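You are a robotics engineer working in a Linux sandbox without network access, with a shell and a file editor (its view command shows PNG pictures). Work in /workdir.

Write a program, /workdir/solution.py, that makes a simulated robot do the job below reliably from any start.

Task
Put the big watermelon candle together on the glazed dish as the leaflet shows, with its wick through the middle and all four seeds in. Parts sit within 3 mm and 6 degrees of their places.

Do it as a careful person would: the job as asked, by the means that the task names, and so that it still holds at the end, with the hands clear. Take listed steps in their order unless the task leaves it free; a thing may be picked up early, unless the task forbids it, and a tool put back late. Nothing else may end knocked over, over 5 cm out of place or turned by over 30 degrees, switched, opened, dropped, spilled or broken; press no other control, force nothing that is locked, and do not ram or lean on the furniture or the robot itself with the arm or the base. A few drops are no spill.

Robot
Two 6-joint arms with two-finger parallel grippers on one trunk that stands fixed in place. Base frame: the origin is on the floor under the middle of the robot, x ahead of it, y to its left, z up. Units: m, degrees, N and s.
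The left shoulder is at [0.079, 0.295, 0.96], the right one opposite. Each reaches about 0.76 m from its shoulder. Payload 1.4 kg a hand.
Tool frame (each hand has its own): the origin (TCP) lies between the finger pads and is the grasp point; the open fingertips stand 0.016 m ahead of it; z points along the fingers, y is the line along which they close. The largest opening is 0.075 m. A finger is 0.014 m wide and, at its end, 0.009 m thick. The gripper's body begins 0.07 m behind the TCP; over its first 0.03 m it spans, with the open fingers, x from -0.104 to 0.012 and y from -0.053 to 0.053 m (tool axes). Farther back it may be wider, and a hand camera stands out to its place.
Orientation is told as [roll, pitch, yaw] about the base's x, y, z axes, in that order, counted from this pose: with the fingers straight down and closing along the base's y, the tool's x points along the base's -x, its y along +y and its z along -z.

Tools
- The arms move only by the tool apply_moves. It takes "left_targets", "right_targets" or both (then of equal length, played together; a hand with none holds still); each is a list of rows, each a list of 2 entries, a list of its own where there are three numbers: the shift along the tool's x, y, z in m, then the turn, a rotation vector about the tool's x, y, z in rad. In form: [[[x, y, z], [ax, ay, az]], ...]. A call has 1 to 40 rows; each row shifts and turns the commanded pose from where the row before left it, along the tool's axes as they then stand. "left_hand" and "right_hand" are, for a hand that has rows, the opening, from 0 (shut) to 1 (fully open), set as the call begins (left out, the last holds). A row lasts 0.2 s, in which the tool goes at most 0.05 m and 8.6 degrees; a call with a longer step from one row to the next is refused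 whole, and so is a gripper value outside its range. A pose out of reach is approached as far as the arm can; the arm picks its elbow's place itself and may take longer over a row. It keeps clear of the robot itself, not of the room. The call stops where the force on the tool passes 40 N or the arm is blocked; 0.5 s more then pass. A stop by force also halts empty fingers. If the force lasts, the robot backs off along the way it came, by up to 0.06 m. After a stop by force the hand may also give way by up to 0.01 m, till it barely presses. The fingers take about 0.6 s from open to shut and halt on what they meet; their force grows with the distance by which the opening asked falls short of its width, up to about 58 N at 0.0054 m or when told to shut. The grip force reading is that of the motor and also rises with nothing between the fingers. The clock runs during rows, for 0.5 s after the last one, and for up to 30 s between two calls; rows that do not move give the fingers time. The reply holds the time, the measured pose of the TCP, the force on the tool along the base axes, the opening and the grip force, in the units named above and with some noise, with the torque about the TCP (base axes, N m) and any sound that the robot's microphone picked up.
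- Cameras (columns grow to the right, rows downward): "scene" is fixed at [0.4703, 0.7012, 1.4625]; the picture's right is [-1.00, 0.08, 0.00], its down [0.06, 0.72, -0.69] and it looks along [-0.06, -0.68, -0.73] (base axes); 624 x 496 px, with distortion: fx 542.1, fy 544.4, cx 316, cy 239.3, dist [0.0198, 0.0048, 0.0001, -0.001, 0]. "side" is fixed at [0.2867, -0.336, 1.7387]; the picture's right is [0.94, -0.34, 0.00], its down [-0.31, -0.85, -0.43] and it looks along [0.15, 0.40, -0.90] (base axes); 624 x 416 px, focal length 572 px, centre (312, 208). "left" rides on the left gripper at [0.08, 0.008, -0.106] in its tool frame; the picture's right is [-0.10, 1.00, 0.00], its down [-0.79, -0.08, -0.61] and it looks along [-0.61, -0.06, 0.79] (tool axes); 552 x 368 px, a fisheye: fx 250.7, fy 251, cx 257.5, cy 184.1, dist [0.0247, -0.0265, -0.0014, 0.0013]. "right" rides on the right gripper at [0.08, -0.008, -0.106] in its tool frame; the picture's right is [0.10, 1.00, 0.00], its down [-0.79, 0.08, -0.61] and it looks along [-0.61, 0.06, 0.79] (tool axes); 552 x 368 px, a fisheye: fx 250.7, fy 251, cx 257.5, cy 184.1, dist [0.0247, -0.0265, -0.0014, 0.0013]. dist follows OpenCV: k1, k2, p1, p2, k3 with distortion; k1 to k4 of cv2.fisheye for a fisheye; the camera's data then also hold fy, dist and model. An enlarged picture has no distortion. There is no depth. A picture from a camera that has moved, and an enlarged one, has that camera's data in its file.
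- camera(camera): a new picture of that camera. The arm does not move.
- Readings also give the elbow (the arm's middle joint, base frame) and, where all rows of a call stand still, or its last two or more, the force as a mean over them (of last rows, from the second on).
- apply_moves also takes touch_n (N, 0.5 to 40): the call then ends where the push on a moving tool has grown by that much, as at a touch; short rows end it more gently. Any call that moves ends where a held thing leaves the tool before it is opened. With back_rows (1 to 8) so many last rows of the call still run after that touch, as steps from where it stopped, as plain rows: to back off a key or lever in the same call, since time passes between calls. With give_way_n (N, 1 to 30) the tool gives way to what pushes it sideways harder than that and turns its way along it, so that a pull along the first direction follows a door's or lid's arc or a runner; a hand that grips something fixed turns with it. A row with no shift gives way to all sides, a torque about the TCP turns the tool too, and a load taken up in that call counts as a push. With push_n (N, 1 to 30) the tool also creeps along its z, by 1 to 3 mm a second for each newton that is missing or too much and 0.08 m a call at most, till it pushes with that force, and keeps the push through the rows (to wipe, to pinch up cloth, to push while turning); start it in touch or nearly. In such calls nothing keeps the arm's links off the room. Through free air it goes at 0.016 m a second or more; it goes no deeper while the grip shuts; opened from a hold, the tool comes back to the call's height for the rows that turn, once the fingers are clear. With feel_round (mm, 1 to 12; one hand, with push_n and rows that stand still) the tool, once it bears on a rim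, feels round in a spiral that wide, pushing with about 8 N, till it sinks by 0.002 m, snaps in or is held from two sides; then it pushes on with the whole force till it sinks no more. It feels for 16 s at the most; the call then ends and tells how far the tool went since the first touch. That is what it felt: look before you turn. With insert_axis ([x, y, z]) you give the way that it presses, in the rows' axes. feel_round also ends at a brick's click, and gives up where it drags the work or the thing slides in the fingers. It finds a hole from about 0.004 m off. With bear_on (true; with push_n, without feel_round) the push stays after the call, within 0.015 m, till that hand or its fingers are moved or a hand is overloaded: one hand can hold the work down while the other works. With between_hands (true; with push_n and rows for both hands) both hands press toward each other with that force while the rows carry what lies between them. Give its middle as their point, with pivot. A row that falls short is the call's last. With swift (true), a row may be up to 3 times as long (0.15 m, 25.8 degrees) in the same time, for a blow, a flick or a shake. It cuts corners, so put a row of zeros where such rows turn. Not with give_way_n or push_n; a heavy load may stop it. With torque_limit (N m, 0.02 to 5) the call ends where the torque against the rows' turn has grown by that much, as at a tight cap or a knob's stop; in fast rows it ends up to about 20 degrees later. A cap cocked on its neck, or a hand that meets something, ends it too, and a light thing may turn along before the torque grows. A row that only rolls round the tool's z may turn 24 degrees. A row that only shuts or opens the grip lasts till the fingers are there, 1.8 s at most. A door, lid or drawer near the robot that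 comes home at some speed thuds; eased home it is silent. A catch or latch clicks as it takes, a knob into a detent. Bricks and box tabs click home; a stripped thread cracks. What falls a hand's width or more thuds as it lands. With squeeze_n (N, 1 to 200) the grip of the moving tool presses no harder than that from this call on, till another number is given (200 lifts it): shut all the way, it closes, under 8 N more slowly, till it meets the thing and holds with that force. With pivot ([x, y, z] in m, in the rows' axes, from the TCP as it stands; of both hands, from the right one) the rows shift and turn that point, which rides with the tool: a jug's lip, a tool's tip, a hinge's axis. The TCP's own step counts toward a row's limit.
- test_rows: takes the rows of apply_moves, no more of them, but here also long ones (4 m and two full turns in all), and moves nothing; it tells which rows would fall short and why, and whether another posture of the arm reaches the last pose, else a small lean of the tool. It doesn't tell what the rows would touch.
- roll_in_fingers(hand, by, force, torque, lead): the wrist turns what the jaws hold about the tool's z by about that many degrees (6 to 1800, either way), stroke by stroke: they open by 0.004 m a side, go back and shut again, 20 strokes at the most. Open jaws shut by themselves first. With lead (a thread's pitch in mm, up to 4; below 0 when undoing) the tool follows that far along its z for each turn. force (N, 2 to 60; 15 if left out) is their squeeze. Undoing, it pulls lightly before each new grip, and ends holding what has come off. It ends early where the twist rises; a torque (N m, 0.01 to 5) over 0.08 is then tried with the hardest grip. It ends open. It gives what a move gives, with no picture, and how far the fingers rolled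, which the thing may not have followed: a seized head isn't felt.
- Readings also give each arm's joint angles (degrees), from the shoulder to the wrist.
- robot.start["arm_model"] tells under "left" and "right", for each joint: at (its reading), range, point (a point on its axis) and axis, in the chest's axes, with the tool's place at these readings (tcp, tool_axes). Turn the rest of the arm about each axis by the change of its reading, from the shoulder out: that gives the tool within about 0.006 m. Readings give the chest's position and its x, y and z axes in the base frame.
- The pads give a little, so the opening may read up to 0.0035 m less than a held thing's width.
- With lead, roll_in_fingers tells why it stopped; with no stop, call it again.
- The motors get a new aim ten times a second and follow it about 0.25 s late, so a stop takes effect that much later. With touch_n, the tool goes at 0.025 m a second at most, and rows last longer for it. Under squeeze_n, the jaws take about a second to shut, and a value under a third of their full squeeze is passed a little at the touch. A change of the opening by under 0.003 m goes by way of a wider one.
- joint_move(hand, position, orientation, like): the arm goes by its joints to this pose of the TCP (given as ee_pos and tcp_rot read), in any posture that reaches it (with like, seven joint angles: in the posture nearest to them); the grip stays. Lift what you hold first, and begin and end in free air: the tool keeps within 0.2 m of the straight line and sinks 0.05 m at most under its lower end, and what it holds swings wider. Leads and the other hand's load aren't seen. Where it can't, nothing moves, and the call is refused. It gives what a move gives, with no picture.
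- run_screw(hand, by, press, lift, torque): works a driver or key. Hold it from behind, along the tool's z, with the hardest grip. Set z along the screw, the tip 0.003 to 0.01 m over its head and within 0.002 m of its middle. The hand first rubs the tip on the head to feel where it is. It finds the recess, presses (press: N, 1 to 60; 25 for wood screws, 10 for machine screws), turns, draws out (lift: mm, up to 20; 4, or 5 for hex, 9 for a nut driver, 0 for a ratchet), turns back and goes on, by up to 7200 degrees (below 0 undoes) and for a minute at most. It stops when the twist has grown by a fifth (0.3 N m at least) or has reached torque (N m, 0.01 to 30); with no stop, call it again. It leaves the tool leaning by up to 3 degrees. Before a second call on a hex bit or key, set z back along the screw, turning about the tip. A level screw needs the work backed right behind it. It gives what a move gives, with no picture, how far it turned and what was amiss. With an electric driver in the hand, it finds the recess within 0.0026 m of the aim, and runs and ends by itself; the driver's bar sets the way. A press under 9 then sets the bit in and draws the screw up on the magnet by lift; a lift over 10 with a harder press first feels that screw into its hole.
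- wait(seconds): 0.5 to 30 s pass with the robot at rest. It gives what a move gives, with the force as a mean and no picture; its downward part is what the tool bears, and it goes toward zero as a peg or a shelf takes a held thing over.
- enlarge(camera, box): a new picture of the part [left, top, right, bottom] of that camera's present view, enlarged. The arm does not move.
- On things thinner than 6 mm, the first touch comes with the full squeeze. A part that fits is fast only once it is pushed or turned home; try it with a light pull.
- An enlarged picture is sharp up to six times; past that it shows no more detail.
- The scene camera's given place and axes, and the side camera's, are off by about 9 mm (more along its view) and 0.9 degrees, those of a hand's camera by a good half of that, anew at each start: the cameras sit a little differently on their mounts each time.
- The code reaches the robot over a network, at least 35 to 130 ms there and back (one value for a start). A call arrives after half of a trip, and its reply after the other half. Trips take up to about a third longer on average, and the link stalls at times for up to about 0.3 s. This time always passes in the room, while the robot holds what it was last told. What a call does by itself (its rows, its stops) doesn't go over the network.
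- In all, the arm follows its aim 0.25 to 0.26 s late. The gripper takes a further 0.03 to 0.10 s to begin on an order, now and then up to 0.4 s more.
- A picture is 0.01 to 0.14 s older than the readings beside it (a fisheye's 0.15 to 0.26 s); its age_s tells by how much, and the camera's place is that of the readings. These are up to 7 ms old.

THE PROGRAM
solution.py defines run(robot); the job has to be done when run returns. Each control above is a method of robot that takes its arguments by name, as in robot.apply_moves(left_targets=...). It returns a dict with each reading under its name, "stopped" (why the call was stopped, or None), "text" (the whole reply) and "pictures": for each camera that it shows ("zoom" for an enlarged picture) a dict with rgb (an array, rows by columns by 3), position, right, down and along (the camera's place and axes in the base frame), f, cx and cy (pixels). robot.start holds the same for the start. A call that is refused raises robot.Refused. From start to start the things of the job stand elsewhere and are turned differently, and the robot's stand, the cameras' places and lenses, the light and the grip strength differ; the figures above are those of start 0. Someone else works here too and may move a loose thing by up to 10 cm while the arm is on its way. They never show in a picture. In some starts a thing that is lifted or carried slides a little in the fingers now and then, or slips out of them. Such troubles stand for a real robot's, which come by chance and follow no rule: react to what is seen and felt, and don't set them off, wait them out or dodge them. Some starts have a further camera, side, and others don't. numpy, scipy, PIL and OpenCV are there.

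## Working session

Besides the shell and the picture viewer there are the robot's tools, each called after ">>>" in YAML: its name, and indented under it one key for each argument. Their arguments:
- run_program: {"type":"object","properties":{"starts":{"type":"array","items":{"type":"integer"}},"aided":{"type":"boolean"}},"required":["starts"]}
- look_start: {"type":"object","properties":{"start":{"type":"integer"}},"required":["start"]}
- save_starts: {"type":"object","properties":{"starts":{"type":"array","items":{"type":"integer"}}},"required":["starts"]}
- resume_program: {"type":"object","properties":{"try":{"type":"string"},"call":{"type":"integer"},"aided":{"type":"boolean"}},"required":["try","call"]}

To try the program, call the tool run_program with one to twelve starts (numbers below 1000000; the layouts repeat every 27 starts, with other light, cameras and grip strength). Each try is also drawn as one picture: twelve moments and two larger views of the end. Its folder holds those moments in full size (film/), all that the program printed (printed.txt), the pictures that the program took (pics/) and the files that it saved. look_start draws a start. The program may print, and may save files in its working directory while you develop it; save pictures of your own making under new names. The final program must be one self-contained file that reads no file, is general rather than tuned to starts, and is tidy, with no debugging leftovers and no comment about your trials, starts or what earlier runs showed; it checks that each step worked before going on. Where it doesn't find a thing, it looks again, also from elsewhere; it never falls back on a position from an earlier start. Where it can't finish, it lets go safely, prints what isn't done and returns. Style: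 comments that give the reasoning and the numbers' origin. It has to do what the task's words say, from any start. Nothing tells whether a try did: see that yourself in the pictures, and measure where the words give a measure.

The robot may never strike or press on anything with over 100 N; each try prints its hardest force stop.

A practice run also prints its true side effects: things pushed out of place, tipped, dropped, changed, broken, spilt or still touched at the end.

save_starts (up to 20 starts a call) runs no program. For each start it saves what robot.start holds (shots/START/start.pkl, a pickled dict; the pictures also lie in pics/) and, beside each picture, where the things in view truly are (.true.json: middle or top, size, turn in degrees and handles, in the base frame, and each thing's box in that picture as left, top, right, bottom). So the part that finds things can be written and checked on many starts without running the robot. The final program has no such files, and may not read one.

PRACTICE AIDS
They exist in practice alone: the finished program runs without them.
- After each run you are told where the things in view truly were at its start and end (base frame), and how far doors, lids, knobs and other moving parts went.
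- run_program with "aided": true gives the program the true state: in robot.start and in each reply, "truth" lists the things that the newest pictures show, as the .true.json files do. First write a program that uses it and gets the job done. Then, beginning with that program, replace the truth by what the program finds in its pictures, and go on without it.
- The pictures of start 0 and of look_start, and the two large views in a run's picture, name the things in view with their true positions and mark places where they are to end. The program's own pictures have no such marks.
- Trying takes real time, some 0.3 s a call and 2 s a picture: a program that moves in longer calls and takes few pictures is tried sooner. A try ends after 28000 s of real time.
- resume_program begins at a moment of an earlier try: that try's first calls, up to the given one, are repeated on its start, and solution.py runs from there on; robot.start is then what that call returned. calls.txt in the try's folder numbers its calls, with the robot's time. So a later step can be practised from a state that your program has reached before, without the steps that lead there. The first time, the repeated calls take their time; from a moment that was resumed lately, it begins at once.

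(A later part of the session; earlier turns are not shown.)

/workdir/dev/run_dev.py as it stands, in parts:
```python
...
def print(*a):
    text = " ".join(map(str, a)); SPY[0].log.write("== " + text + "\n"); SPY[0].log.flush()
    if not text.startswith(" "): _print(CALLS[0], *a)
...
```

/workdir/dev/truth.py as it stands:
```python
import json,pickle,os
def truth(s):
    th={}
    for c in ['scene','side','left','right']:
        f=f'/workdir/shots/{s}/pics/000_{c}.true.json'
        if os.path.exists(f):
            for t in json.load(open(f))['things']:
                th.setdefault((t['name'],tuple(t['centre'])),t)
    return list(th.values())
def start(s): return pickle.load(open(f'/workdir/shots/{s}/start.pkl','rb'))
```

View /tmp/m.png

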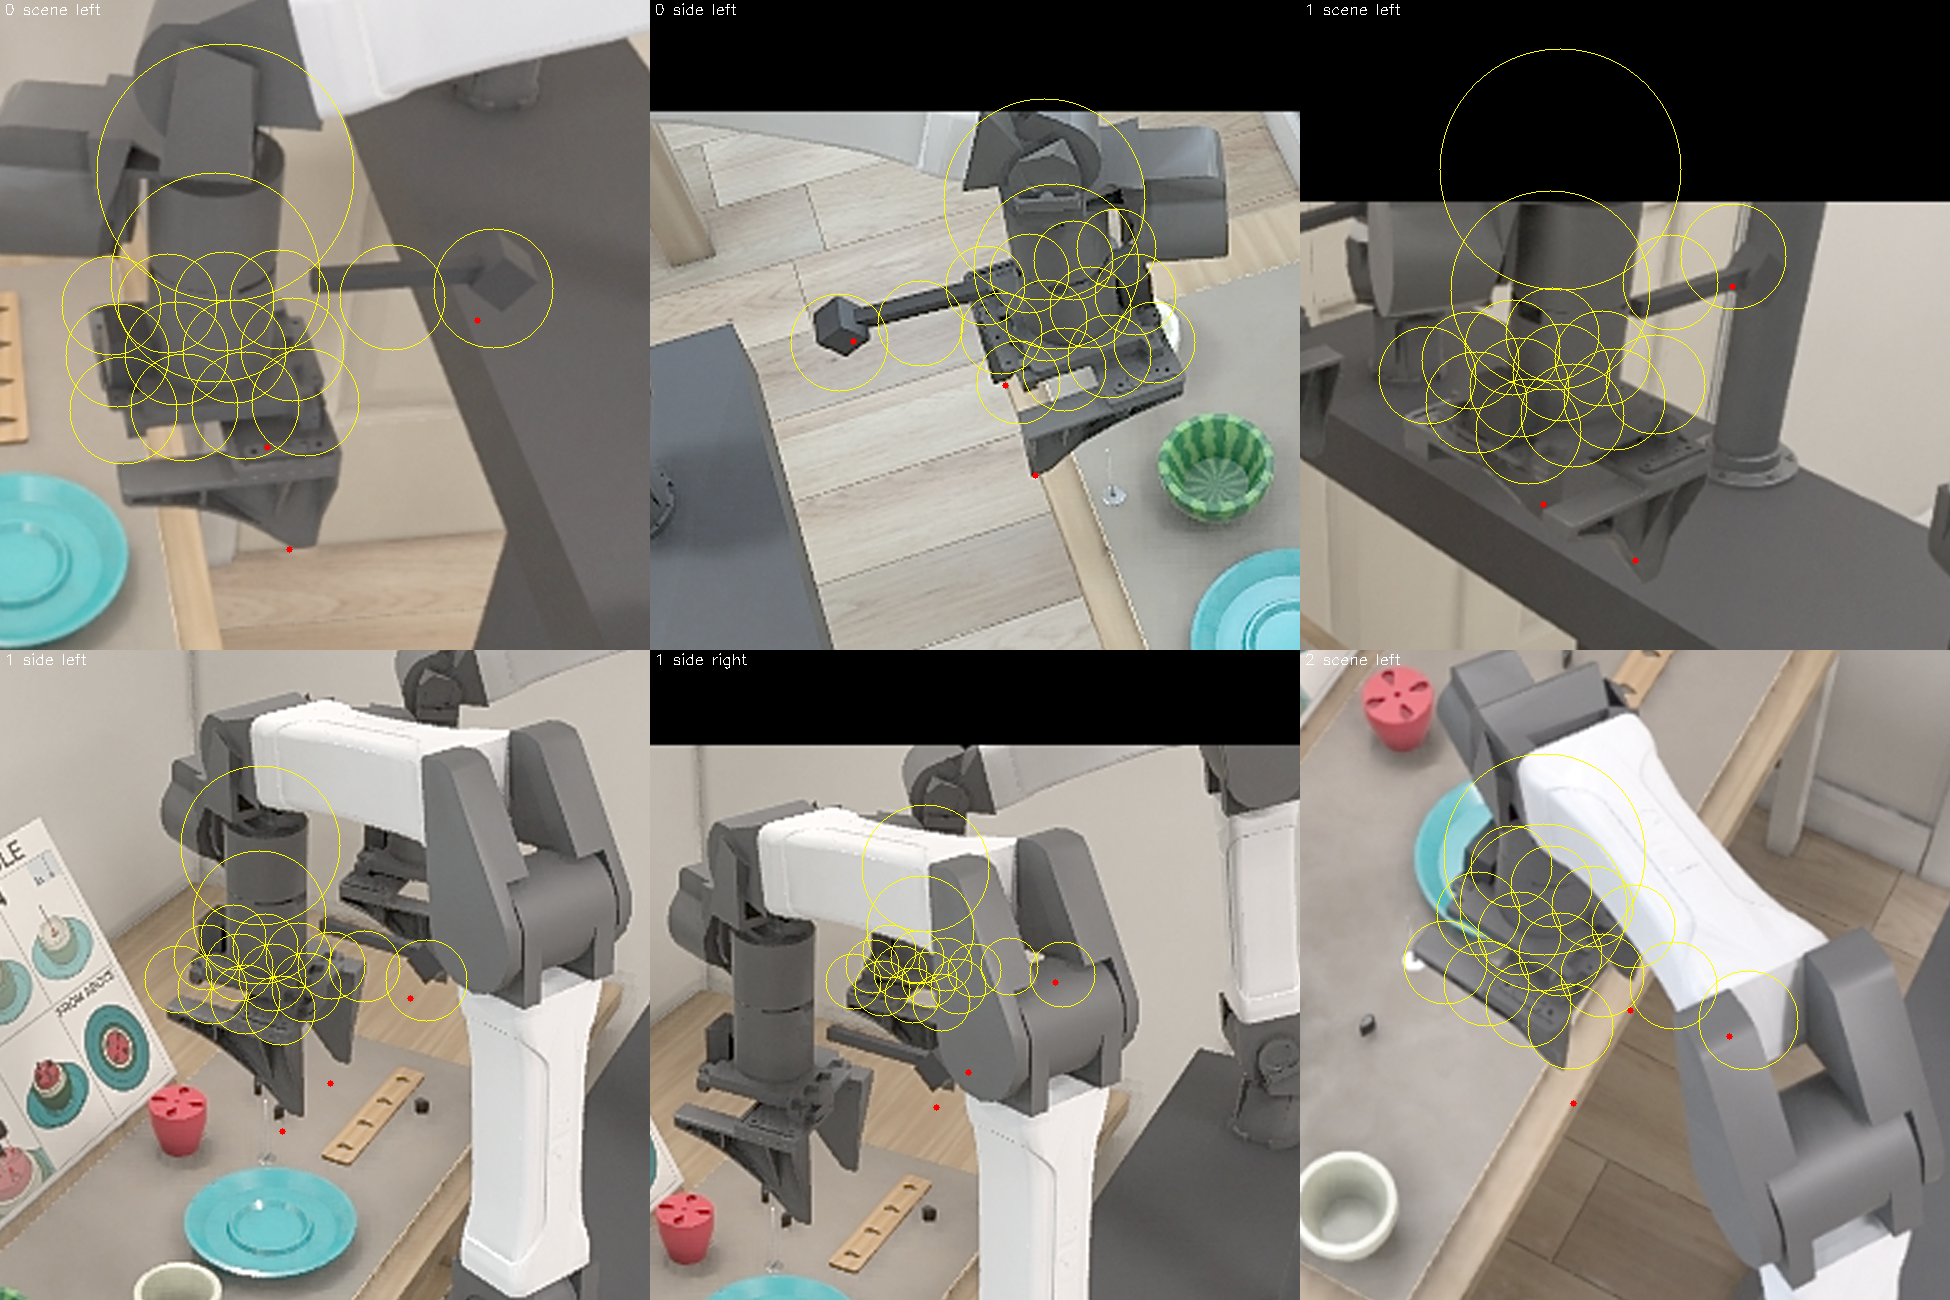

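```bash
cd /workdir; cat dev/hooks.py | head -150; cat dev/run_dev.py; head -40 runs/040_start539/printed.txt | cut -c1-250
```

```text
# ---- development hooks ----
import pickle, time, sys, traceback
np.set_printoptions(precision=1, suppress=True, linewidth=200)
FITS = []; CALLS = [0]; TRUTH = {}
class Spy:
    def __init__(s, r): SPY.append(s); s.r = r; s.start = r.start; s.Refused = r.Refused; s.log = open("calls.log", "w")
    def __getattr__(s, name):
        def f(**kw):
            CALLS[0] += 1; out = getattr(s.r, name)(**kw)
            if out.get("truth") and out.get("pictures"): TRUTH["now"] = out["truth"]; TRUTH.setdefault("all", []).extend(out["truth"])
            h = "left" if "left_targets" in kw else "right"
            s.log.write(f"{CALLS[0]} {name} {sys._getframe(1).f_code.co_name}<{'<'.join(x.name for x in traceback.extract_stack()[-3:-8:-1])} " + (f"{h} n={len(kw[h + '_targets'])} t={out['time']} p={out[h + '_ee_pos']} F={out[h + '_force']} w={out[h + '_gripper_width']} g={out[h + '_grip_force']} {out['stopped'] or ''} {out.get('sound') or out.get('sounds') or ''}" if name == "apply_moves" else "") + "\n"); s.log.flush()
            return out
        return f
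def overlay(pic, items, text):
    im = np.clip(pic.colours[..., ::-1] * 125, 0, 255).astype(np.uint8).copy()
    im[(cv2.dilate(pic.hidden, np.ones((3, 3))) > 0) & (pic.hidden == 0)] = (0, 200, 200)
    for edges, pose, col in items:
        for e in edges(carry(inverse(pose), pic.eye)):
            if len(e.points):
                uv = pic.pixels(carry(pose, e.points))
                for u in uv[pic.sees(uv)]: im[max(0, int(u[1] - .5)):int(u[1] + 1.5), max(0, int(u[0] - .5)):int(u[0] + 1.5)] = col
    cv2.putText(im, text, (4, 16), 0, .5, (0, 0, 0), 3); cv2.putText(im, text, (4, 16), 0, .5, (255, 255, 255), 1); return im
_fit_init = Fit.__init__
FL = open("fits.log", "w")
def _spy_fit(self, pictures, edges, guess, spread, reach):
    _fit_init(self, pictures, edges, guess, spread, reach)
    st = [x.name for x in traceback.extract_stack()[-2:-8:-1] if x.name != "fit_again"]; fr = sys._getframe(1).f_locals; name = fr["shape"].name if "shape" in fr else ""
    FITS.append(1); tag = f"{CALLS[0]:04d}_{len(FITS):04d}_{name}_{st[1]}"
    FL.write(f"{tag} {st[2]} sup {self.support:.2f} n {self.seen} moved {gap(guess, self.pose) / spread_of(1, 1, 1)} at {self.pose[:3, 3] / MM}\n"); FL.flush()
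    if name and not QUIET[0] and st[1] != "_best_guess":
        cv2.imwrite(f"fit_{tag}.jpg", overlay(pictures[-1], [(edges, guess, (255, 200, 0)), (edges, self.pose, (255, 0, 255))], f"{tag} {self.support:.2f}"))
        pickle.dump(dict(pics=[pack(p) for p in pictures], guess=guess, spread=spread, reach=reach, pose=self.pose, name=name, truth=TRUTH.get("now")), open(f"fit_{tag}.pkl", "wb"))
QUIET = [False]
def pack(p): return dict(p.__dict__, colours=cv2.imencode(".png", np.clip(p.colours * 100 + .5, 0, 255).astype(np.uint8))[1], hidden=cv2.imencode(".png", p.hidden)[1], burnt=cv2.imencode(".png", p.burnt)[1])
Fit.__init__ = _spy_fit
_recognise = Eyes.recognise
def _spy_recognise(self, part, picture, *a):
    guess = part.pose; ok = _recognise(self, part, picture, *a); tag = f"{CALLS[0]:04d}_{len(FITS):04d}_{part.shape.name}_recognise"
    cv2.imwrite(f"fit_{tag}.jpg", overlay(picture, [(part.shape.edges, guess, (255, 200, 0)), (part.shape.edges, part.pose, (255, 0, 255))], f"{tag} {ok:.2f} {tilt_of(part.pose) / DEG:.0f}"))
    pickle.dump(dict(pics=[pack(picture)], guess=guess, pose=part.pose, name=part.shape.name, truth=TRUTH.get("now"), ok=ok), open(f"fit_{tag}.pkl", "wb")); return ok
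Eyes.recognise = _spy_recognise
_seed_shift = Eyes.seed_shift
def _spy_shift(seed, picture):
    d = _seed_shift(seed, picture); tag = f"{CALLS[0]:04d}_{len(FITS):04d}_seed_shift"; pose = seed.pose if d is None else shift(*d) @ seed.pose
    text = "none" if d is None else f"{-np.sign(d[2]) * length(d) / MM:.1f}"; FL.write(f"{tag} {text}\n")
    cv2.imwrite(f"fit_{tag}.jpg", overlay(picture, [(SEED.edges, seed.pose, (255, 200, 0)), (SEED.edges, pose, (255, 0, 255))], f"{tag} {text}"))
    pickle.dump(dict(pics=[pack(picture)], guess=seed.pose, pose=pose, name="seed", truth=TRUTH.get("now")), open(f"fit_{tag}.pkl", "wb")); return d
Eyes.seed_shift = staticmethod(_spy_shift)
_land = Arm._land
LANDS = []
def _spy_land(self, commands, start, end, learning):
    q0, leads = self.q, self.leads.copy(); _land(self, commands, start, end, learning)
    LANDS.append(dict(call=CALLS[0], hand=self.hand, q0=q0, start=start, end=end, q=self.q, leads=leads, learning=max(learning), held=self.held and self.held.shape.name))
    SPY[0].log.write("     turn " + " ".join(f"{a / DEG:5.1f}" for a in end - start) + " miss " + " ".join(f"{a / DEG:5.2f}" for a in self.q - end) + f" mm {gap(tool_at(self.hand, end), tool_at(self.hand, self.q))[:3] / MM}\n")
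Arm._land = _spy_land
SPY = []
def guarded(f):
    def run(robot):
        try: f(robot)
        except Exception as e:
            print("EXC", repr(e), "at call", CALLS[0], "<".join(f"{x.name}:{x.lineno}" for x in traceback.extract_tb(e.__traceback__)[::-1][:6]))
        pickle.dump(LANDS, open("lands.pkl", "wb"))
    return run
import io
class _P(pickle.Pickler):
    def persistent_id(s, o):
        if isinstance(o, Spy): return "robot"
        if isinstance(o, (Shape, type)):
            for k, v in globals().items():
                if v is o and k[0] != "_" and (isinstance(o, Shape) or o.__module__ == Shape.__module__): return k
class _U(pickle.Unpickler):
    def persistent_load(s, k): return SPY[0] if k == "robot" else globals()[k]
def checkpoint(job, tag=""):
    with open(f"ck_{CALLS[0]:04d}{tag}.pkl", "wb") as f: _P(f).dump((job, CALLS[0], TRUTH.get("now")))
def restore(path):
    job, CALLS[0], TRUTH["now"] = _U(open(path, "rb")).load(); return job
Part.doubted = False

def wrapped(angle, period=2 * math.pi): return (angle + period / 2) % period - period / 2
RESUME = None
_move_one = Job.move_one
def _spy_move(self, shape, base):
    SPY[0].log.write(f"== move {shape.name}\n"); return _move_one(self, shape, base)
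Job.move_one = _spy_move
_advance = Job.advance
def _spy_advance(self): checkpoint(self); return _advance(self)
Job.advance = _spy_advance
_survey = Job.survey
def _spy_survey(self):
    pictures = _survey(self)
    if not os.path.exists("survey.pkl"): pickle.dump(dict(pics=[pack(p) for p in pictures], board=self.room.board, truth=TRUTH.get("all")), open("survey.pkl", "wb"))
    return pictures
Job.survey = _spy_survey
_print = print
def print(*a):
    text = " ".join(map(str, a)); SPY[0].log.write("== " + text + "\n"); SPY[0].log.flush()
    if not text.startswith(" "): _print(CALLS[0], *a)
_drop = Arm.drop
def _spy_drop(self):
    part = _drop(self); print("DROP", part.shape.name, "from dish", (part.pose[:3, 3] - JOB[0].room.dish.pose[:3, 3]) / MM, "in", "<".join(x.name for x in traceback.extract_stack()[-5:-10:-1])); return part
Arm.drop = _spy_drop
JOB = []
_seated = Eyes.seated_fit
def _spy_seated(self, part, picture):
    fit = _seated(self, part, picture); print(" ", part.shape.name, fit and (f"{fit.support:.2f}", gap(JOB[0].seat_of(part), fit.pose) / spread_of(1, 1, 1))); return fit
Eyes.seated_fit = _spy_seated
_stuck = Eyes.stuck_fit
def _spy_stuck(self, *a):
    fit = _stuck(self, *a)
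    if fit: print("STUCK", round(fit.support, 2))
    return fit
Eyes.stuck_fit = _spy_stuck
def _spied(f):
    def g(arm, end, *a):
        short = f(arm, end, *a); print("  short", round(short / MM, 1), gap(end, arm.tool @ arm.in_hand) / spread_of(1, 1, 1)); return short
    return staticmethod(g)
Hands._swing_in, Hands._lower = _spied(Hands._swing_in), _spied(Hands._lower)
def verdict(robot):
    T = robot.camera(camera="scene").get("truth") or []
    dish = [t for t in T if "dish" in t["name"]]
    if not dish: return
    c = np.array(dish[0]["centre"]); out = []; heart = [t for t in T if "heart" in t["name"]]
    for t in T:
        n = [k for k in ("rind", "pith", "wick", "heart", "seed") if k in t["name"]]
        if not n: continue
        z = dict(rind=.771, pith=.780, wick=.796, heart=.789, seed=.817)[n[0]]; d = (np.array(t["centre"]) - c)[:2]; yaw = ""
        if n[0] == "seed" and heart:
            k = round((bearing(d) / DEG - heart[0]["yaw"] - 45) / 90) * 90 + heart[0]["yaw"] + 45
            d = d - .01835 * np.array([math.cos(k * DEG), math.sin(k * DEG)]); yaw = f" y{wrapped(t['yaw'] - k, 360):.0f}"
        out.append(f"{n[0]} {length(d) / MM:.1f} z{(t['centre'][2] - z) / MM:.0f} t{t['tilt']}{yaw}")
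    print("TRUE", " | ".join(out))
import os
@guarded
def run(robot):
    robot = Spy(robot)
    if RESUME: job = restore(RESUME); JOB.append(job)
    else: job = Job(robot); JOB.append(job)
    try: job.build()
    except Trouble as trouble: print("GIVE UP", trouble)
    job.leave(); print("left:", [shape.name for shape in job.to_do()]); verdict(robot)
354 the seed is not where it was seen
451 not in place: seed
655 the seed is no longer where it was
665 there is no free way for the right arm
849 the seed is no longer where it was
858 there is no free way for the left arm
977 GIVE UP the seed is not to be found
978 left: ['seed']
979 TRUE rind 0.0 z0 t0 | pith 1.4 z0 t0 | wick 1.4 z0 t0 | heart 0.0 z0 t0 | seed 1.1 z0 t0 y1 | seed 0.5 z0 t0 y-1 | seed 2.5 z2 t48 y19 | seed 1.2 z0 t0 y0
```

```bash
cd /workdir; cat src/f_planner.py
```

```text
# ---------------------------------------------------------------------------------------------
# Choosing holds and ways
# ---------------------------------------------------------------------------------------------

HEADINGS = np.arange(24) * 15 * DEG
PITCH_STEP, STEEPEST = 7.5 * DEG, 56 * DEG
FINGER_ROOM = 8 * MM  # between each open finger and the part
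LET_GO = 4 * MM       # how far each finger opens to let go
# Nearer than this to the stand that carries the arms, or to what is on it, rows fall short.
STAND_FRONT, STAND_TOP, TRUNK_FRONT = 0.17, 0.875, 0.12
HOVER = 12 * MM       # how far the fingertips stay over a part while the camera checks it


def standing_at(place, turn, shape):
    """The pose with this attitude in which the shape rests with its middle over the place."""
    pose = turn.copy()
    pose[:3, 3] = place - carry(turn, shape.middle) + turn[:3, 3]
    return raised(pose, place[2] - carry(pose, shape.solid)[:, 2].min())


def is_parked(arm):
    return length(gap(arm.tool, PARKING[arm.hand])[:3]) < 0.06


# A way to hold a part. The grip is the tool's pose in the part's frame; the style is the same for
# grips that differ only in their heading. Only an exact hold can take a part into the candle.
Hold = collections.namedtuple("Hold", "arm grip width opening style exact cost")


class Planner:
    """Weighs moves in the room as it stands, leaving out the part that is to be moved."""

    DETOUR = 5.0  # what putting a part down on the way costs, in the units of strain()

    def __init__(self, room, arms, part=None):
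        self.room, self.arms, self.part = room, arms, part
        self.posts = room.posts(but=part)
        self.known = {}

    def clearance(self, arm, tool, opening, load=None):
        """The least distance of the gripper, and the points of its load, from anything."""
        middles, radii = gripper_balls(opening)
        if load is not None:
            middles, radii = np.vstack([middles, load]), np.append(radii, np.zeros(len(load)))
        points = carry(tool, middles)
        other = carry(PARKING["left" if arm.hand == "right" else "right"], [-0.02, 0, -0.1])
        free = np.minimum(self.room.clearance(points, self.posts), length(points - other) - 0.15)
        q = arm.calibration.joints(tool) if tool[0, 3] < 0.4 else None
        if q is not None:  # the robot keeps clear of itself by the pose that it reads
            x, _, z = carry(tool_at(arm.hand, q), middles).T
            off_robot = np.minimum(beyond(x - STAND_FRONT, z - STAND_TOP), x - TRUNK_FRONT)
            free = np.minimum(free, off_robot)
        return (free - radii).min()

    @staticmethod
    def joint_strain(arm, tool):
        """Grows toward the joints' limits and a straight elbow, where leads find no room."""
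        q = arm.calibration.joints(tool)
        if q is None:
            return math.inf
        margins = np.minimum(q - JOINT_LOW, JOINT_HIGH - q) / DEG - [0, 0, 12, 0, 0, 0]
        if margins.min() < 4:
            return math.inf
        return np.sum((np.maximum(0, [12, 12, 29, 12, 12, 12] - margins) / [6, 6, 9, 6, 6, 6]) ** 2)

    def strain(self, arm, tool, opening, rise):
        """The cost of coming down by the rise to this pose; 1 is a small drawback."""
        key = (arm.hand, round(opening, 3), round(rise, 2), (np.round(tool, 4) + 0.0).tobytes())
            cost = self.joint_strain(arm, tool)
            if cost < math.inf:
                cost = max(cost, self.joint_strain(arm, raised(tool, rise + 0.005)))
            if cost < math.inf:
                # The pose itself may be tight by design; a little higher it should not be.
                tight, above = (self.clearance(arm, raised(tool, up), opening)
                                for up in (0, 5 * MM))
                lean = math.pi - tilt_of(tool)
                cost += ((max(0, 5 * MM - above) / (2 * MM)) ** 2 + (lean / (28 * DEG)) ** 2
                         if tight > -0.3 * MM and lean < 65 * DEG else math.inf)
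                # What has failed once is better tried in another way.
                cost += sum(3 * math.exp(-np.sum((gap(tool, other) / spread_of(50, 80, 20)) ** 2))
                            for other in arm.mishaps)
            self.known[key] = cost

    # Holds

    @staticmethod
    def grip(heading, pitch, point, tip_height, lean=0.0):
        """The tool's pose in a part's frame with the pads on the line up from the point."""
        tool = tool_turn(heading, pitch)
        # The fingertips lean toward the part's axis.
        tool = nudged(tool, np.append(np.zeros(3), lean * np.cross(UP, unit(point))))
        # The middle of the pad's area on the part moves to its back edge as the tool leans.
        tool[:3, 3] = point - carry(tool, [3 * MM * math.sin(pitch), 0, 12.5 * MM])
        return raised(tool, tip_height - lowest_tip(tool))

    def _grips(self, shape, pose, only_exact):
        """Grips across the part's axis, each with its width, style and cost (0 if it is exact)."""
        upright, least_lean = is_upright(pose), -1.0
        if upright:
            headings = HEADINGS - (bearing(pose[:, 0]) if shape.is_round else 0)
            depths = {shape.depth: 0.0}  # each with its cost
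            if shape is SEED and pose[2, 3] < BOARD_TOP - 4 * MM:
                depths[5 * MM] = 1.0  # beside the board, it stands out over that by only 7 mm
        else:  # the fingers close along the one level line across the axis
            level = np.cross(UP, pose[:3, 2]) @ pose[:3, :3]
            headings = bearing(level) + np.array([-90, 90]) * DEG
            depths = {depth: 1.0 for depth in np.arange(1, 4) * shape.depth
                      if depth < 0.65 * shape.height}
            if shape is SEED and abs(pose[2, 0]) < 0.55:
                # On its flank, its tip is a millimetre high. The fingertips' lower corners have to
                # be near its middle while the upper ones leave its foot free, which takes a steep
                # lean. Beside the board, the fingers' backs would then lie on the board's edge.
                depths, least_lean = {13 * MM: 4.0} if pose[2, 3] > BOARD_TOP else {}, 42 * DEG
        for heading, (depth, cost) in itertools.product(headings, depths.items()):
            if upright and shape is SEED and abs(math.sin(heading)) > 0.1:
                # Off its flats it can be held lengthwise. The farther the two corners that the
                # pads meet are from lying opposite each other, the likelier it is to shoot out.
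                askew = math.asin(abs(math.sin(heading))) / DEG
                cost = np.interp(askew, [15, 30, 45, 60, 75, 90], [1, 10, 12, 8, 3, 1])
            for notch in shape.notches if not (cost and only_exact) else ():
                turn = tool_turn(heading, notch * PITCH_STEP)
                if least_lean < math.pi - tilt_of(pose @ turn) < STEEPEST:
                    for side, (point, width) in enumerate(shape.grips(turn[:3, 1])):
                        yield (self.grip(heading, notch * PITCH_STEP, point, shape.height - depth,
                                         shape.lean), width, (notch, side), cost)

    def _rough_grips(self, shape, pose):
        """Grips at the middle of a fallen part from any side, only to bring it nearer."""
        solid, middle = carry(pose, shape.solid), carry(pose, shape.middle)
        for askew, notch in itertools.product(HEADINGS, range(8)):
            tool = tool_turn(bearing(pose[:, 2]) + askew, notch * PITCH_STEP)
            closing, across = tool[:3, 1], solid @ tool[:3, 1]
            if shape is not WICK and np.ptp(across) < MAX_OPENING - 12 * MM:
                # As the hand leans, the fingertips come to bear with their back corners.
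                corner = [TIP_HALF_WIDTH * math.sin(2 * notch * PITCH_STEP), 0, FINGER_TIP]
                aside = (across.max() + across.min()) / 2 - middle @ closing
                tool[:3, 3] = middle + closing * aside - carry(tool, corner) - 6 * MM * UP
                # A squeeze askew turns the part. A seed is held best by its parallel ends.
                cost = 3 + 12 * abs(math.sin(2 * askew))
                cost += 3 * (shape is SEED) * math.cos(askew) ** 2
                yield inverse(pose) @ tool, np.ptp(across), None, cost

    def holds(self, shape, pose, only_exact=False, along=None):
        """The holds that can be taken of a shape at this pose, the best first.

        If a way is given, those are preferred whose fingers close along it.
        """
        grips = list(self._grips(shape, pose, only_exact))
        if not is_upright(pose):
            grips += self._rough_grips(shape, pose)
        top, holds = carry(pose, shape.solid)[:, 2].max(), []
        for grip, width, style, cost in grips:
            tool, exact = pose @ grip, cost == 0
            if shape is SEED and exact:  # at 5 degrees the camera sees best how it is held
                cost += ((style[0] * PITCH_STEP - 5 * DEG) / (15 * DEG)) ** 2
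            if along is not None:
                cost += 20 * (1 - (tool[:3, 1] @ along) ** 2)
            if not is_upright(pose):
                # Low things are taken with the fingertips on the ground. A lying seed always is,
                # as its tip is only a millimetre high.
                lift = 0.5 * MM - self.room.over_ground(tool)
                if lift > 8 * MM:
                    continue
                if lift > 0 or shape is SEED:
                    tool, cost = raised(tool, lift), cost + abs(lift) / (3 * MM)
            for arm in self.arms:
                # What lies beside the board may leave the fingers less room.
                for room in (FINGER_ROOM, 4.5 * MM)[:1 + int(pose[2, 3] < BOARD_TOP - 2 * MM)]:
                    opening = min(MAX_OPENING, width + 2 * room)
                    strain = self.strain(arm, tool, opening, top + HOVER - lowest_tip(tool))
                    if strain < math.inf:
                        holds.append(Hold(arm, inverse(pose) @ tool, width, opening, style, exact,
                                          cost + strain + (room < FINGER_ROOM)))
        holds.sort(key=lambda hold: hold.cost)
        if shape.is_round and is_upright(pose):  # here the headings differ in little but their cost
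            seen = collections.Counter()
            holds = [hold for hold in holds if not seen.update([(hold.arm, hold.style)])
                     and seen[hold.arm, hold.style] <= 2]
        return holds

    def widened(self, hold):
        """The hold with the fingers farther open, if there is room and a touch fells the part."""
        tool = self.part.pose @ hold.grip
        opening = hold.opening + 8 * MM * (self.part.shape in (SEED, WICK))
        narrow, wide = (self.strain(hold.arm, tool, each, HOVER)
                        for each in (hold.opening, opening))
        return hold._replace(opening=opening) if wide < narrow + 0.1 else hold

    # Transfers

    def _best(self, holds, ends, rise, weight=1.0, limit=math.inf):
        """The cheapest (cost, hold, end) of the holds and the (pose, cost) ends."""
        best = (limit, None, None)
        for hold, (end, cost) in itertools.product(holds, ends):
            cost += hold.cost
            if cost < best[0]:
                opening = hold.width + 2 * LET_GO
                cost += weight * self.strain(hold.arm, end @ hold.grip, opening, rise)
                if cost < best[0]:
                    best = (cost, hold, end)
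        return best

    def finish(self, pose, goals, rise):
        """Straight into the candle, where strain counts double as it needs the finest aim."""
        holds = self.holds(self.part.shape, pose, only_exact=True) if is_upright(pose) else []
        return self._best(holds, goals(pose), rise, 2.0)

    def _turned(self, place, attitude):
        return [standing_at(place, spin("z", turn) @ attitude, self.part.shape)
                for turn in HEADINGS]

    @staticmethod
    def _tilted(pose, tilt):
        """The pose's attitude, tipped in its own upright plane till it has the tilt."""
        axis = unit(np.cross(UP, pose[:3, 2]))
        return nudged(pose, np.append(np.zeros(3), axis * (tilt - tilt_of(pose))))

    def _standing(self, pose):
        """The attitude in which the part is stood up from this pose.

        So near the ground as a seed is, the hand has room to turn by only 82 degrees; the seed
        rights itself from 19.
        """
        return self._tilted(pose, 8 * DEG * (self.part.shape is SEED and not is_upright(pose)))

    def _erect(self, pose, place):
        holds = [hold for hold in self.holds(self.part.shape, pose) if hold.style]
        ends = [(end, 0) for end in self._turned(place, self._standing(pose))]
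        return self._best(holds, ends, HOVER)

    def transfer(self, goals, rise):
        """The next move of the part: the hold, the pose to take it to, and if that is a goal.

        goals(pose) lists the (pose, cost) ends in the candle for the part at that pose, which are
        come down to by the rise. A part that no single hold takes there, or only a poor one, or
        whose pose is in doubt, is first put down where it can be seen and taken better.
        """
        shape, pose = self.part.shape, self.part.pose
        cost, hold, end = self.finish(pose, (lambda _: []) if self.part.doubted else goals, rise)
        if cost < self.DETOUR + 3:
            return hold, end, True
        holds, places, ends = self.holds(shape, pose), self.room.free_places(self.part), []
        for place in places:
            # A part that has fallen is not held as well, so it is not carried far.
            onward, way = None, 15 * length(place - self.part.middle) * (not is_upright(pose))
            for stop in self._turned(place, self._standing(pose)):
                if onward is None or not shape.is_round:
                    onward = self.finish(stop, goals, rise)[0]
                # Where the candle is not reached from there either, a further stop will follow.
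                further = 30 + 20 * length(place - self.room.board)
                ends.append((stop, self.DETOUR + way + min(onward, further)))
        detour = self._best([each for each in holds if each.style], ends, HOVER, limit=cost)
        if detour[1] is None and hold is None and not is_upright(pose):
            # It can't be stood up from where it is: lay it down where and how it can be.
            lying = self._tilted(pose, shape.lying_tilt(pose))
            ends = [(stop, self._erect(stop, place)[0] + 15 * length(place - self.part.middle))
                    for place in places[::2] for stop in self._turned(place, lying)[::2]]
            detour = self._best(holds, ends, HOVER)
        if detour[1] is not None:
            return detour[1], detour[2], False
        if hold is None:
            self.part.checked = False  # perhaps it lies otherwise than it seemed to
            raise Trouble(f"there is no way to take the {shape.name}")
        return hold, end, True

    def aside(self, arm):
        """Where the part in the arm's fingers is best put down, as it is or standing."""
        shape, pose = self.part.shape, arm.tool @ arm.in_hand
        hold = Hold(arm, inverse(arm.in_hand), arm.opening, arm.opening, None, False, 0.0)
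        attitudes = [(self._standing(pose), 0), (self._tilted(pose, shape.lying_tilt(pose)), 20)]
        ends = [(end, cost) for place in self.room.free_places(self.part)
                for attitude, cost in attitudes for end in self._turned(place, attitude)]
        end = self._best([hold], ends, HOVER)[2]
        if end is None:
            raise Trouble(f"there is no place to put the {shape.name} down")
        return end

    # Ways

    def viewpoints(self, point, distance, count, tried):
        """Arms and poses that look at a point from different sides, the easiest first.

        With the point on the tool's axis, the camera sees it clear of the fingers. Places near
        to the cameras' poses that were tried already count as harder.
        """
        options = []
        leans = [(0, 0), (15, 0)] + list(itertools.product((30, 45, 60), (0, 90, -90)))
        for arm, heading, (pitch, roll) in itertools.product(self.arms, HEADINGS[::2], leans):
            tool = (shift(*point) @ tool_turn(heading, pitch * DEG) @ spin("z", roll * DEG)
                    @ shift(z=-distance))
            # A steep view sees behind things; a hand that has to lean gets it by rolling over.
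            eye = (tool @ arm.calibration.mount)[:3, 3]
            slant = math.acos(unit(eye - point)[2])
            cost = (self.strain(arm, tool, MAX_OPENING, 0) + (slant / (30 * DEG)) ** 2
                    + 4 * length(gap(arm.tool, tool) * [1, 1, 1, 0.1, 0.1, 0.1]) + is_parked(arm)
                    + 4 * any(length(eye - camera[:3, 3]) < 0.08 for camera in tried))
            if cost < math.inf and self.clearance(arm, tool, MAX_OPENING) > 0.015:
                options.append((cost, arm, tool, eye))
        eyes = []
        for _, arm, tool, eye in sorted(options, key=lambda option: option[0]):
            if len(eyes) < count and all(length(eye - other) > 0.08 for other in eyes):
                eyes.append(eye)
                yield arm, tool

    @staticmethod
    def _via(arm, tool, height, pull):
        """Joints for about this pose at a height, drawn toward the shoulder as far as is needed."""
        inward = unit((arm_root(arm.hand) - tool[:3, 3]) * [1, 1, 0])
        tool = raised(tool, max(0, height - tool[2, 3]))
        for more in np.arange(0, 0.2, 0.005):
            q = arm.calibration.joints(shift(*inward * (pull + more)) @ tool)
            if q is not None and q[2] > ELBOW_KINK + 25 * DEG:  # a straighter arm follows poorly
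                return np.clip(q, JOINT_LOW + 4 * DEG, JOINT_HIGH - 4 * DEG)
        return None

    def route(self, arm, goal, opening):
        """Joint angles to pass on the lowest way to the goal that keeps 2 cm from everything.

        Low, because a part that slips out of the fingers should not fall far.
        """
        load = None
        if arm.held:
            solid = arm.held.shape.solid
            load = carry(arm.in_hand, solid[::6 if len(solid) > 50 else 1])

        def room_along(start, end):
            shares = np.linspace(0, 1, 2 + int(np.abs(end - start).max() / (2 * DEG)))
            return min(self.clearance(arm, arm.calibration.tool(start + share * (end - start)),
                                      opening, load) for share in shares)

        def exits(q, height):
            """Where to rise to from an end of the way, coming hardly nearer to anything."""
            least = min(room_along(q, q), 0.01) - 4 * MM
            tool = arm.calibration.tool(q)
            vias = [self._via(arm, tool, height, pull) for pull in (0, 0.04, -0.04, 0.09)]
            vias.append(self._via(arm, shift(y=0.04) @ tool, height, 0))  # away from the wall
            return [via for via in vias if via is not None and room_along(via, via) > 0.02
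                    and room_along(q, via) > least]

        start, end = arm.links, arm.joints(goal)
        if room_along(start, end) > (3 * MM if np.abs(end - start).max() < 3 * DEG else 0.025):
            return [end]
        for height in np.arange(min(arm.tool[2, 3], goal[2, 3]) + 0.015, 1.06, 0.015):
            for vias in itertools.product(exits(start, height)[:2], exits(end, height)[:2]):
                if room_along(*vias) > 0.02:
                    return [q for q, near in zip(vias, (start, end))
                            if np.abs(q - near).max() > 0.5 * DEG] + [end]
        arm.mishaps.append(goal)
        raise Trouble(f"there is no free way for the {arm.hand} arm")
```

```bash
cd /workdir; cat > /tmp/t.py <<'EOF'
import sys; sys.path.insert(0,'/workdir/dev')
exec(open('/workdir/dev/lib.py').read())
import os
def line(T): 
    return ' | '.join(f"{t['name'][-5:]} {np.array(t['centre'])*1000} t{t.get('tilt')} y{t.get('yaw')}" for t in T or [] if 'seed' in t['name'] or 'heart' in t['name'] or 'wick' in t['name'])
for run in ('039_start539','040_start539'):
    last=None
    for f in sorted(glob.glob(f'runs/{run}/fit_*.pkl')):
        c=int(os.path.basename(f)[4:8])
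        if c<300 or c>420 or c==last: continue
        last=c
        F=pickle.load(open(f,'rb')); print(run[:3],c,line(F['truth']))
EOF
python3 /tmp/t.py
```

```text
039 301  wick [437. 131. 796.] t0 y128.0 | heart [437. 132. 789.] t0 y-82.0 |  seed [644.  90. 738.] t0 y86.0 |  seed [447. 147. 817.] t0 y52.0 |  seed [ 478. -126.  768.] t1 y-82.0 |  seed [426. 117. 817.] t0 y-126.0
039 312  wick [437. 131. 796.] t0 y128.0 | heart [437. 132. 789.] t0 y-82.0 |  seed [644.  90. 738.] t0 y86.0 |  seed [447. 147. 817.] t0 y52.0 |  seed [349.  -9. 747.] t0 y-83.0 |  seed [426. 117. 817.] t0 y-126.0
039 315  wick [437. 131. 796.] t0 y128.0 | heart [437. 132. 789.] t0 y-82.0 |  seed [644.  90. 738.] t0 y86.0 |  seed [447. 147. 817.] t0 y52.0 |  seed [349.  -9. 747.] t0 y-83.0 |  seed [426. 117. 817.] t0 y-126.0
039 322  wick [437. 131. 796.] t0 y128.0 | heart [437. 132. 789.] t0 y-82.0 |  seed [644.  90. 738.] t0 y86.0 |  seed [447. 147. 817.] t0 y52.0 |  seed [349.  -9. 747.] t0 y-83.0 |  seed [426. 117. 817.] t0 y-126.0
039 323  wick [437. 131. 796.] t0 y128.0 | heart [437. 132. 789.] t0 y-82.0 |  seed [644.  90. 738.] t0 y86.0 |  seed [447. 147. 817.] t0 y52.0 |  seed [349.  -9. 747.] t0 y-83.0 |  seed [426. 117. 817.] t0 y-126.0
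039 326  wick [437. 131. 796.] t0 y128.0 | heart [437. 132. 789.] t0 y-82.0 |  seed [644.  90. 738.] t0 y86.0 |  seed [447. 147. 817.] t0 y52.0 |  seed [349.  -9. 747.] t0 y-83.0 |  seed [426. 117. 817.] t0 y-126.0
039 329  wick [437. 131. 796.] t0 y128.0 | heart [437. 132. 789.] t0 y-82.0 |  seed [644.  90. 738.] t0 y86.0 |  seed [447. 147. 817.] t0 y52.0 |  seed [349. -10. 769.] t1 y-83.0 |  seed [426. 117. 817.] t0 y-126.0
039 333  wick [437. 131. 796.] t0 y128.0 | heart [437. 132. 789.] t0 y-82.0 |  seed [644.  90. 738.] t0 y86.0 |  seed [447. 147. 817.] t0 y52.0 |  seed [451. 121. 833.] t0 y-36.0 |  seed [426. 117. 817.] t0 y-126.0
039 343  wick [437. 131. 796.] t0 y128.0 | heart [436. 132. 789.] t0 y-82.0 |  seed [644.  90. 738.] t0 y86.0 |  seed [447. 147. 817.] t0 y51.0 |  seed [451. 121. 817.] t0 y-37.0 |  seed [425. 117. 817.] t0 y-126.0
039 347  wick [437. 131. 796.] t0 y128.0 | heart [436. 132. 789.] t0 y-82.0 |  seed [644.  90. 738.] t0 y86.0 |  seed [447. 147. 817.] t0 y51.0 |  seed [451. 121. 817.] t0 y-37.0 |  seed [425. 117. 817.] t0 y-126.0
039 348  wick [437. 131. 796.] t0 y128.0 | heart [436. 132. 789.] t0 y-82.0 |  seed [644.  90. 738.] t0 y86.0 |  seed [447. 147. 817.] t0 y51.0 |  seed [451. 121. 817.] t0 y-37.0 |  seed [425. 117. 817.] t0 y-126.0
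039 354  wick [437. 131. 796.] t0 y128.0 | heart [436. 132. 789.] t0 y-82.0 |  seed [644.  90. 738.] t0 y86.0 |  seed [447. 147. 817.] t0 y51.0 |  seed [451. 121. 817.] t0 y-37.0 |  seed [425. 117. 817.] t0 y-126.0
039 358  wick [437. 131. 796.] t0 y128.0 | heart [436. 132. 789.] t0 y-82.0 |  seed [644.  90. 738.] t0 y86.0 |  seed [447. 147. 817.] t0 y51.0 |  seed [451. 121. 817.] t0 y-37.0 |  seed [425. 117. 817.] t0 y-126.0
039 368  wick [437. 131. 796.] t0 y128.0 | heart [436. 132. 789.] t0 y-82.0 |  seed [657.  80. 733.] t90 y59.0 |  seed [447. 147. 817.] t0 y51.0 |  seed [451. 121. 817.] t0 y-37.0 |  seed [425. 117. 817.] t0 y-126.0
039 369  wick [437. 131. 796.] t0 y128.0 | heart [436. 132. 789.] t0 y-82.0 |  seed [657.  80. 733.] t90 y59.0 |  seed [447. 147. 817.] t0 y51.0 |  seed [451. 121. 817.] t0 y-37.0 |  seed [425. 117. 817.] t0 y-126.0
039 373  wick [437. 131. 796.] t0 y128.0 | heart [436. 132. 789.] t0 y-82.0 |  seed [657.  80. 733.] t90 y59.0 |  seed [447. 147. 817.] t0 y51.0 |  seed [451. 121. 817.] t0 y-37.0 |  seed [425. 117. 817.] t0 y-126.0
039 374  wick [437. 131. 796.] t0 y128.0 | heart [436. 132. 789.] t0 y-82.0 |  seed [657.  80. 733.] t90 y59.0 |  seed [447. 147. 817.] t0 y51.0 |  seed [451. 121. 817.] t0 y-37.0 |  seed [425. 117. 817.] t0 y-126.0
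039 380  wick [437. 131. 796.] t0 y128.0 | heart [436. 132. 789.] t0 y-82.0 |  seed [657.  80. 733.] t90 y59.0 |  seed [447. 147. 817.] t0 y51.0 |  seed [451. 121. 817.] t0 y-37.0 |  seed [425. 117. 817.] t0 y-126.0
039 388  wick [437. 131. 796.] t0 y128.0 | heart [436. 132. 789.] t0 y-82.0 |  seed [657.  80. 733.] t90 y59.0 |  seed [447. 147. 817.] t0 y51.0 |  seed [451. 121. 817.] t0 y-37.0 |  seed [425. 117. 817.] t0 y-126.0
039 389  wick [437. 131. 796.] t0 y128.0 | heart [436. 132. 789.] t0 y-82.0 |  seed [657.  80. 733.] t90 y59.0 |  seed [447. 147. 817.] t0 y51.0 |  seed [451. 121. 817.] t0 y-37.0 |  seed [425. 117. 817.] t0 y-126.0
039 394  wick [437. 131. 796.] t0 y128.0 | heart [436. 132. 789.] t0 y-82.0 |  seed [657.  80. 733.] t90 y59.0 |  seed [447. 147. 817.] t0 y51.0 |  seed [451. 121. 817.] t0 y-37.0 |  seed [425. 117. 817.] t0 y-126.0
039 401  wick [437. 131. 796.] t0 y128.0 | heart [436. 132. 789.] t0 y-82.0 |  seed [657.  80. 733.] t90 y59.0 |  seed [447. 147. 817.] t0 y51.0 |  seed [451. 121. 817.] t0 y-37.0 |  seed [425. 117. 817.] t0 y-126.0
039 409  wick [437. 131. 796.] t0 y128.0 | heart [436. 132. 789.] t0 y-82.0 |  seed [657.  80. 733.] t90 y59.0 |  seed [447. 147. 817.] t0 y51.0 |  seed [451. 121. 817.] t0 y-37.0 |  seed [425. 117. 817.] t0 y-126.0
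039 410  wick [437. 131. 796.] t0 y128.0 | heart [436. 132. 789.] t0 y-82.0 |  seed [657.  80. 733.] t90 y59.0 |  seed [447. 147. 817.] t0 y51.0 |  seed [451. 121. 817.] t0 y-37.0 |  seed [425. 117. 817.] t0 y-126.0
039 415  wick [437. 131. 796.] t0 y128.0 | heart [436. 132. 789.] t0 y-82.0 |  seed [657.  80. 733.] t90 y59.0 |  seed [447. 147. 817.] t0 y51.0 |  seed [451. 121. 817.] t0 y-37.0 |  seed [425. 117. 817.] t0 y-126.0
040 354  wick [436. 132. 796.] t0 y128.0 | heart [437. 132. 789.] t0 y-80.0 |  seed [644.  90. 738.] t0 y86.0 |  seed [447. 147. 817.] t0 y53.0 |  seed [451. 123. 819.] t46 y-16.0 |  seed [426. 117. 817.] t0 y-125.0
040 362  wick [436. 132. 796.] t0 y128.0 | heart [437. 132. 789.] t0 y-80.0 |  seed [644.  90. 738.] t0 y86.0 |  seed [447. 147. 817.] t0 y53.0 |  seed [451. 123. 819.] t46 y-16.0 |  seed [426. 117. 817.] t0 y-125.0
040 363  wick [436. 132. 796.] t0 y128.0 | heart [437. 132. 789.] t0 y-80.0 |  seed [644.  90. 738.] t0 y86.0 |  seed [447. 147. 817.] t0 y53.0 |  seed [451. 123. 819.] t46 y-16.0 |  seed [426. 117. 817.] t0 y-125.0
040 367  wick [436. 132. 796.] t0 y128.0 | heart [437. 132. 789.] t0 y-80.0 |  seed [644.  90. 738.] t0 y86.0 |  seed [447. 147. 817.] t0 y53.0 |  seed [451. 123. 819.] t46 y-16.0 |  seed [426. 117. 817.] t0 y-125.0
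040 368  wick [436. 132. 796.] t0 y128.0 | heart [437. 132. 789.] t0 y-80.0 |  seed [644.  90. 738.] t0 y86.0 |  seed [447. 147. 817.] t0 y53.0 |  seed [451. 123. 819.] t46 y-16.0 |  seed [426. 117. 817.] t0 y-125.0
040 375  wick [436. 132. 796.] t0 y128.0 | heart [437. 132. 789.] t0 y-80.0 |  seed [644.  90. 738.] t0 y86.0 |  seed [447. 147. 817.] t0 y53.0 |  seed [451. 123. 819.] t46 y-16.0 |  seed [426. 117. 817.] t0 y-125.0
040 377  wick [436. 132. 796.] t0 y128.0 | heart [437. 132. 789.] t0 y-80.0 |  seed [644.  90. 738.] t0 y86.0 |  seed [447. 147. 817.] t0 y53.0 |  seed [451. 123. 819.] t46 y-16.0 |  seed [426. 117. 817.] t0 y-125.0
040 393  wick [436. 132. 796.] t0 y128.0 | heart [437. 132. 789.] t0 y-80.0 |  seed [351.  -6. 747.] t0 y99.0 |  seed [447. 147. 817.] t0 y53.0 |  seed [451. 123. 819.] t46 y-15.0 |  seed [426. 117. 817.] t0 y-125.0
040 395  wick [436. 132. 796.] t0 y128.0 | heart [437. 132. 789.] t0 y-80.0 |  seed [351.  -6. 747.] t0 y99.0 |  seed [447. 147. 817.] t0 y53.0 |  seed [451. 123. 819.] t46 y-15.0 |  seed [426. 117. 817.] t0 y-125.0
040 396  wick [436. 132. 796.] t0 y128.0 | heart [437. 132. 789.] t0 y-80.0 |  seed [351.  -6. 747.] t0 y99.0 |  seed [447. 147. 817.] t0 y53.0 |  seed [451. 123. 819.] t46 y-15.0 |  seed [426. 117. 817.] t0 y-125.0
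040 401  wick [436. 132. 796.] t0 y128.0 | heart [437. 132. 789.] t0 y-80.0 |  seed [351.  -6. 747.] t0 y99.0 |  seed [447. 147. 817.] t0 y53.0 |  seed [451. 123. 819.] t46 y-15.0 |  seed [426. 117. 817.] t0 y-125.0
040 402  wick [436. 132. 796.] t0 y128.0 | heart [437. 132. 789.] t0 y-80.0 |  seed [351.  -6. 747.] t0 y99.0 |  seed [447. 147. 817.] t0 y53.0 |  seed [451. 123. 819.] t46 y-15.0 |  seed [426. 117. 817.] t0 y-125.0
040 404  wick [436. 132. 796.] t0 y128.0 | heart [437. 132. 789.] t0 y-80.0 |  seed [351.  -6. 747.] t0 y99.0 |  seed [447. 147. 817.] t0 y53.0 |  seed [451. 123. 819.] t46 y-15.0 |  seed [426. 117. 817.] t0 y-125.0
040 407  wick [436. 132. 796.] t0 y128.0 | heart [437. 132. 789.] t0 y-80.0 |  seed [350.  -4. 763.] t1 y99.0 |  seed [447. 147. 817.] t0 y53.0 |  seed [451. 123. 819.] t46 y-15.0 |  seed [426. 117. 817.] t0 y-125.0
040 411  wick [436. 132. 796.] t0 y128.0 | heart [437. 132. 789.] t0 y-80.0 |  seed [420. 144. 833.] t1 y143.0 |  seed [447. 147. 817.] t0 y53.0 |  seed [451. 123. 819.] t46 y-15.0 |  seed [426. 117. 817.] t0 y-125.0
040 417  wick [436. 132. 796.] t0 y128.0 | heart [436. 132. 789.] t0 y-80.0 |  seed [421. 142. 817.] t0 y146.0 |  seed [446. 147. 817.] t0 y53.0 |  seed [450. 123. 819.] t46 y-15.0 |  seed [426. 117. 817.] t0 y-126.0
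```

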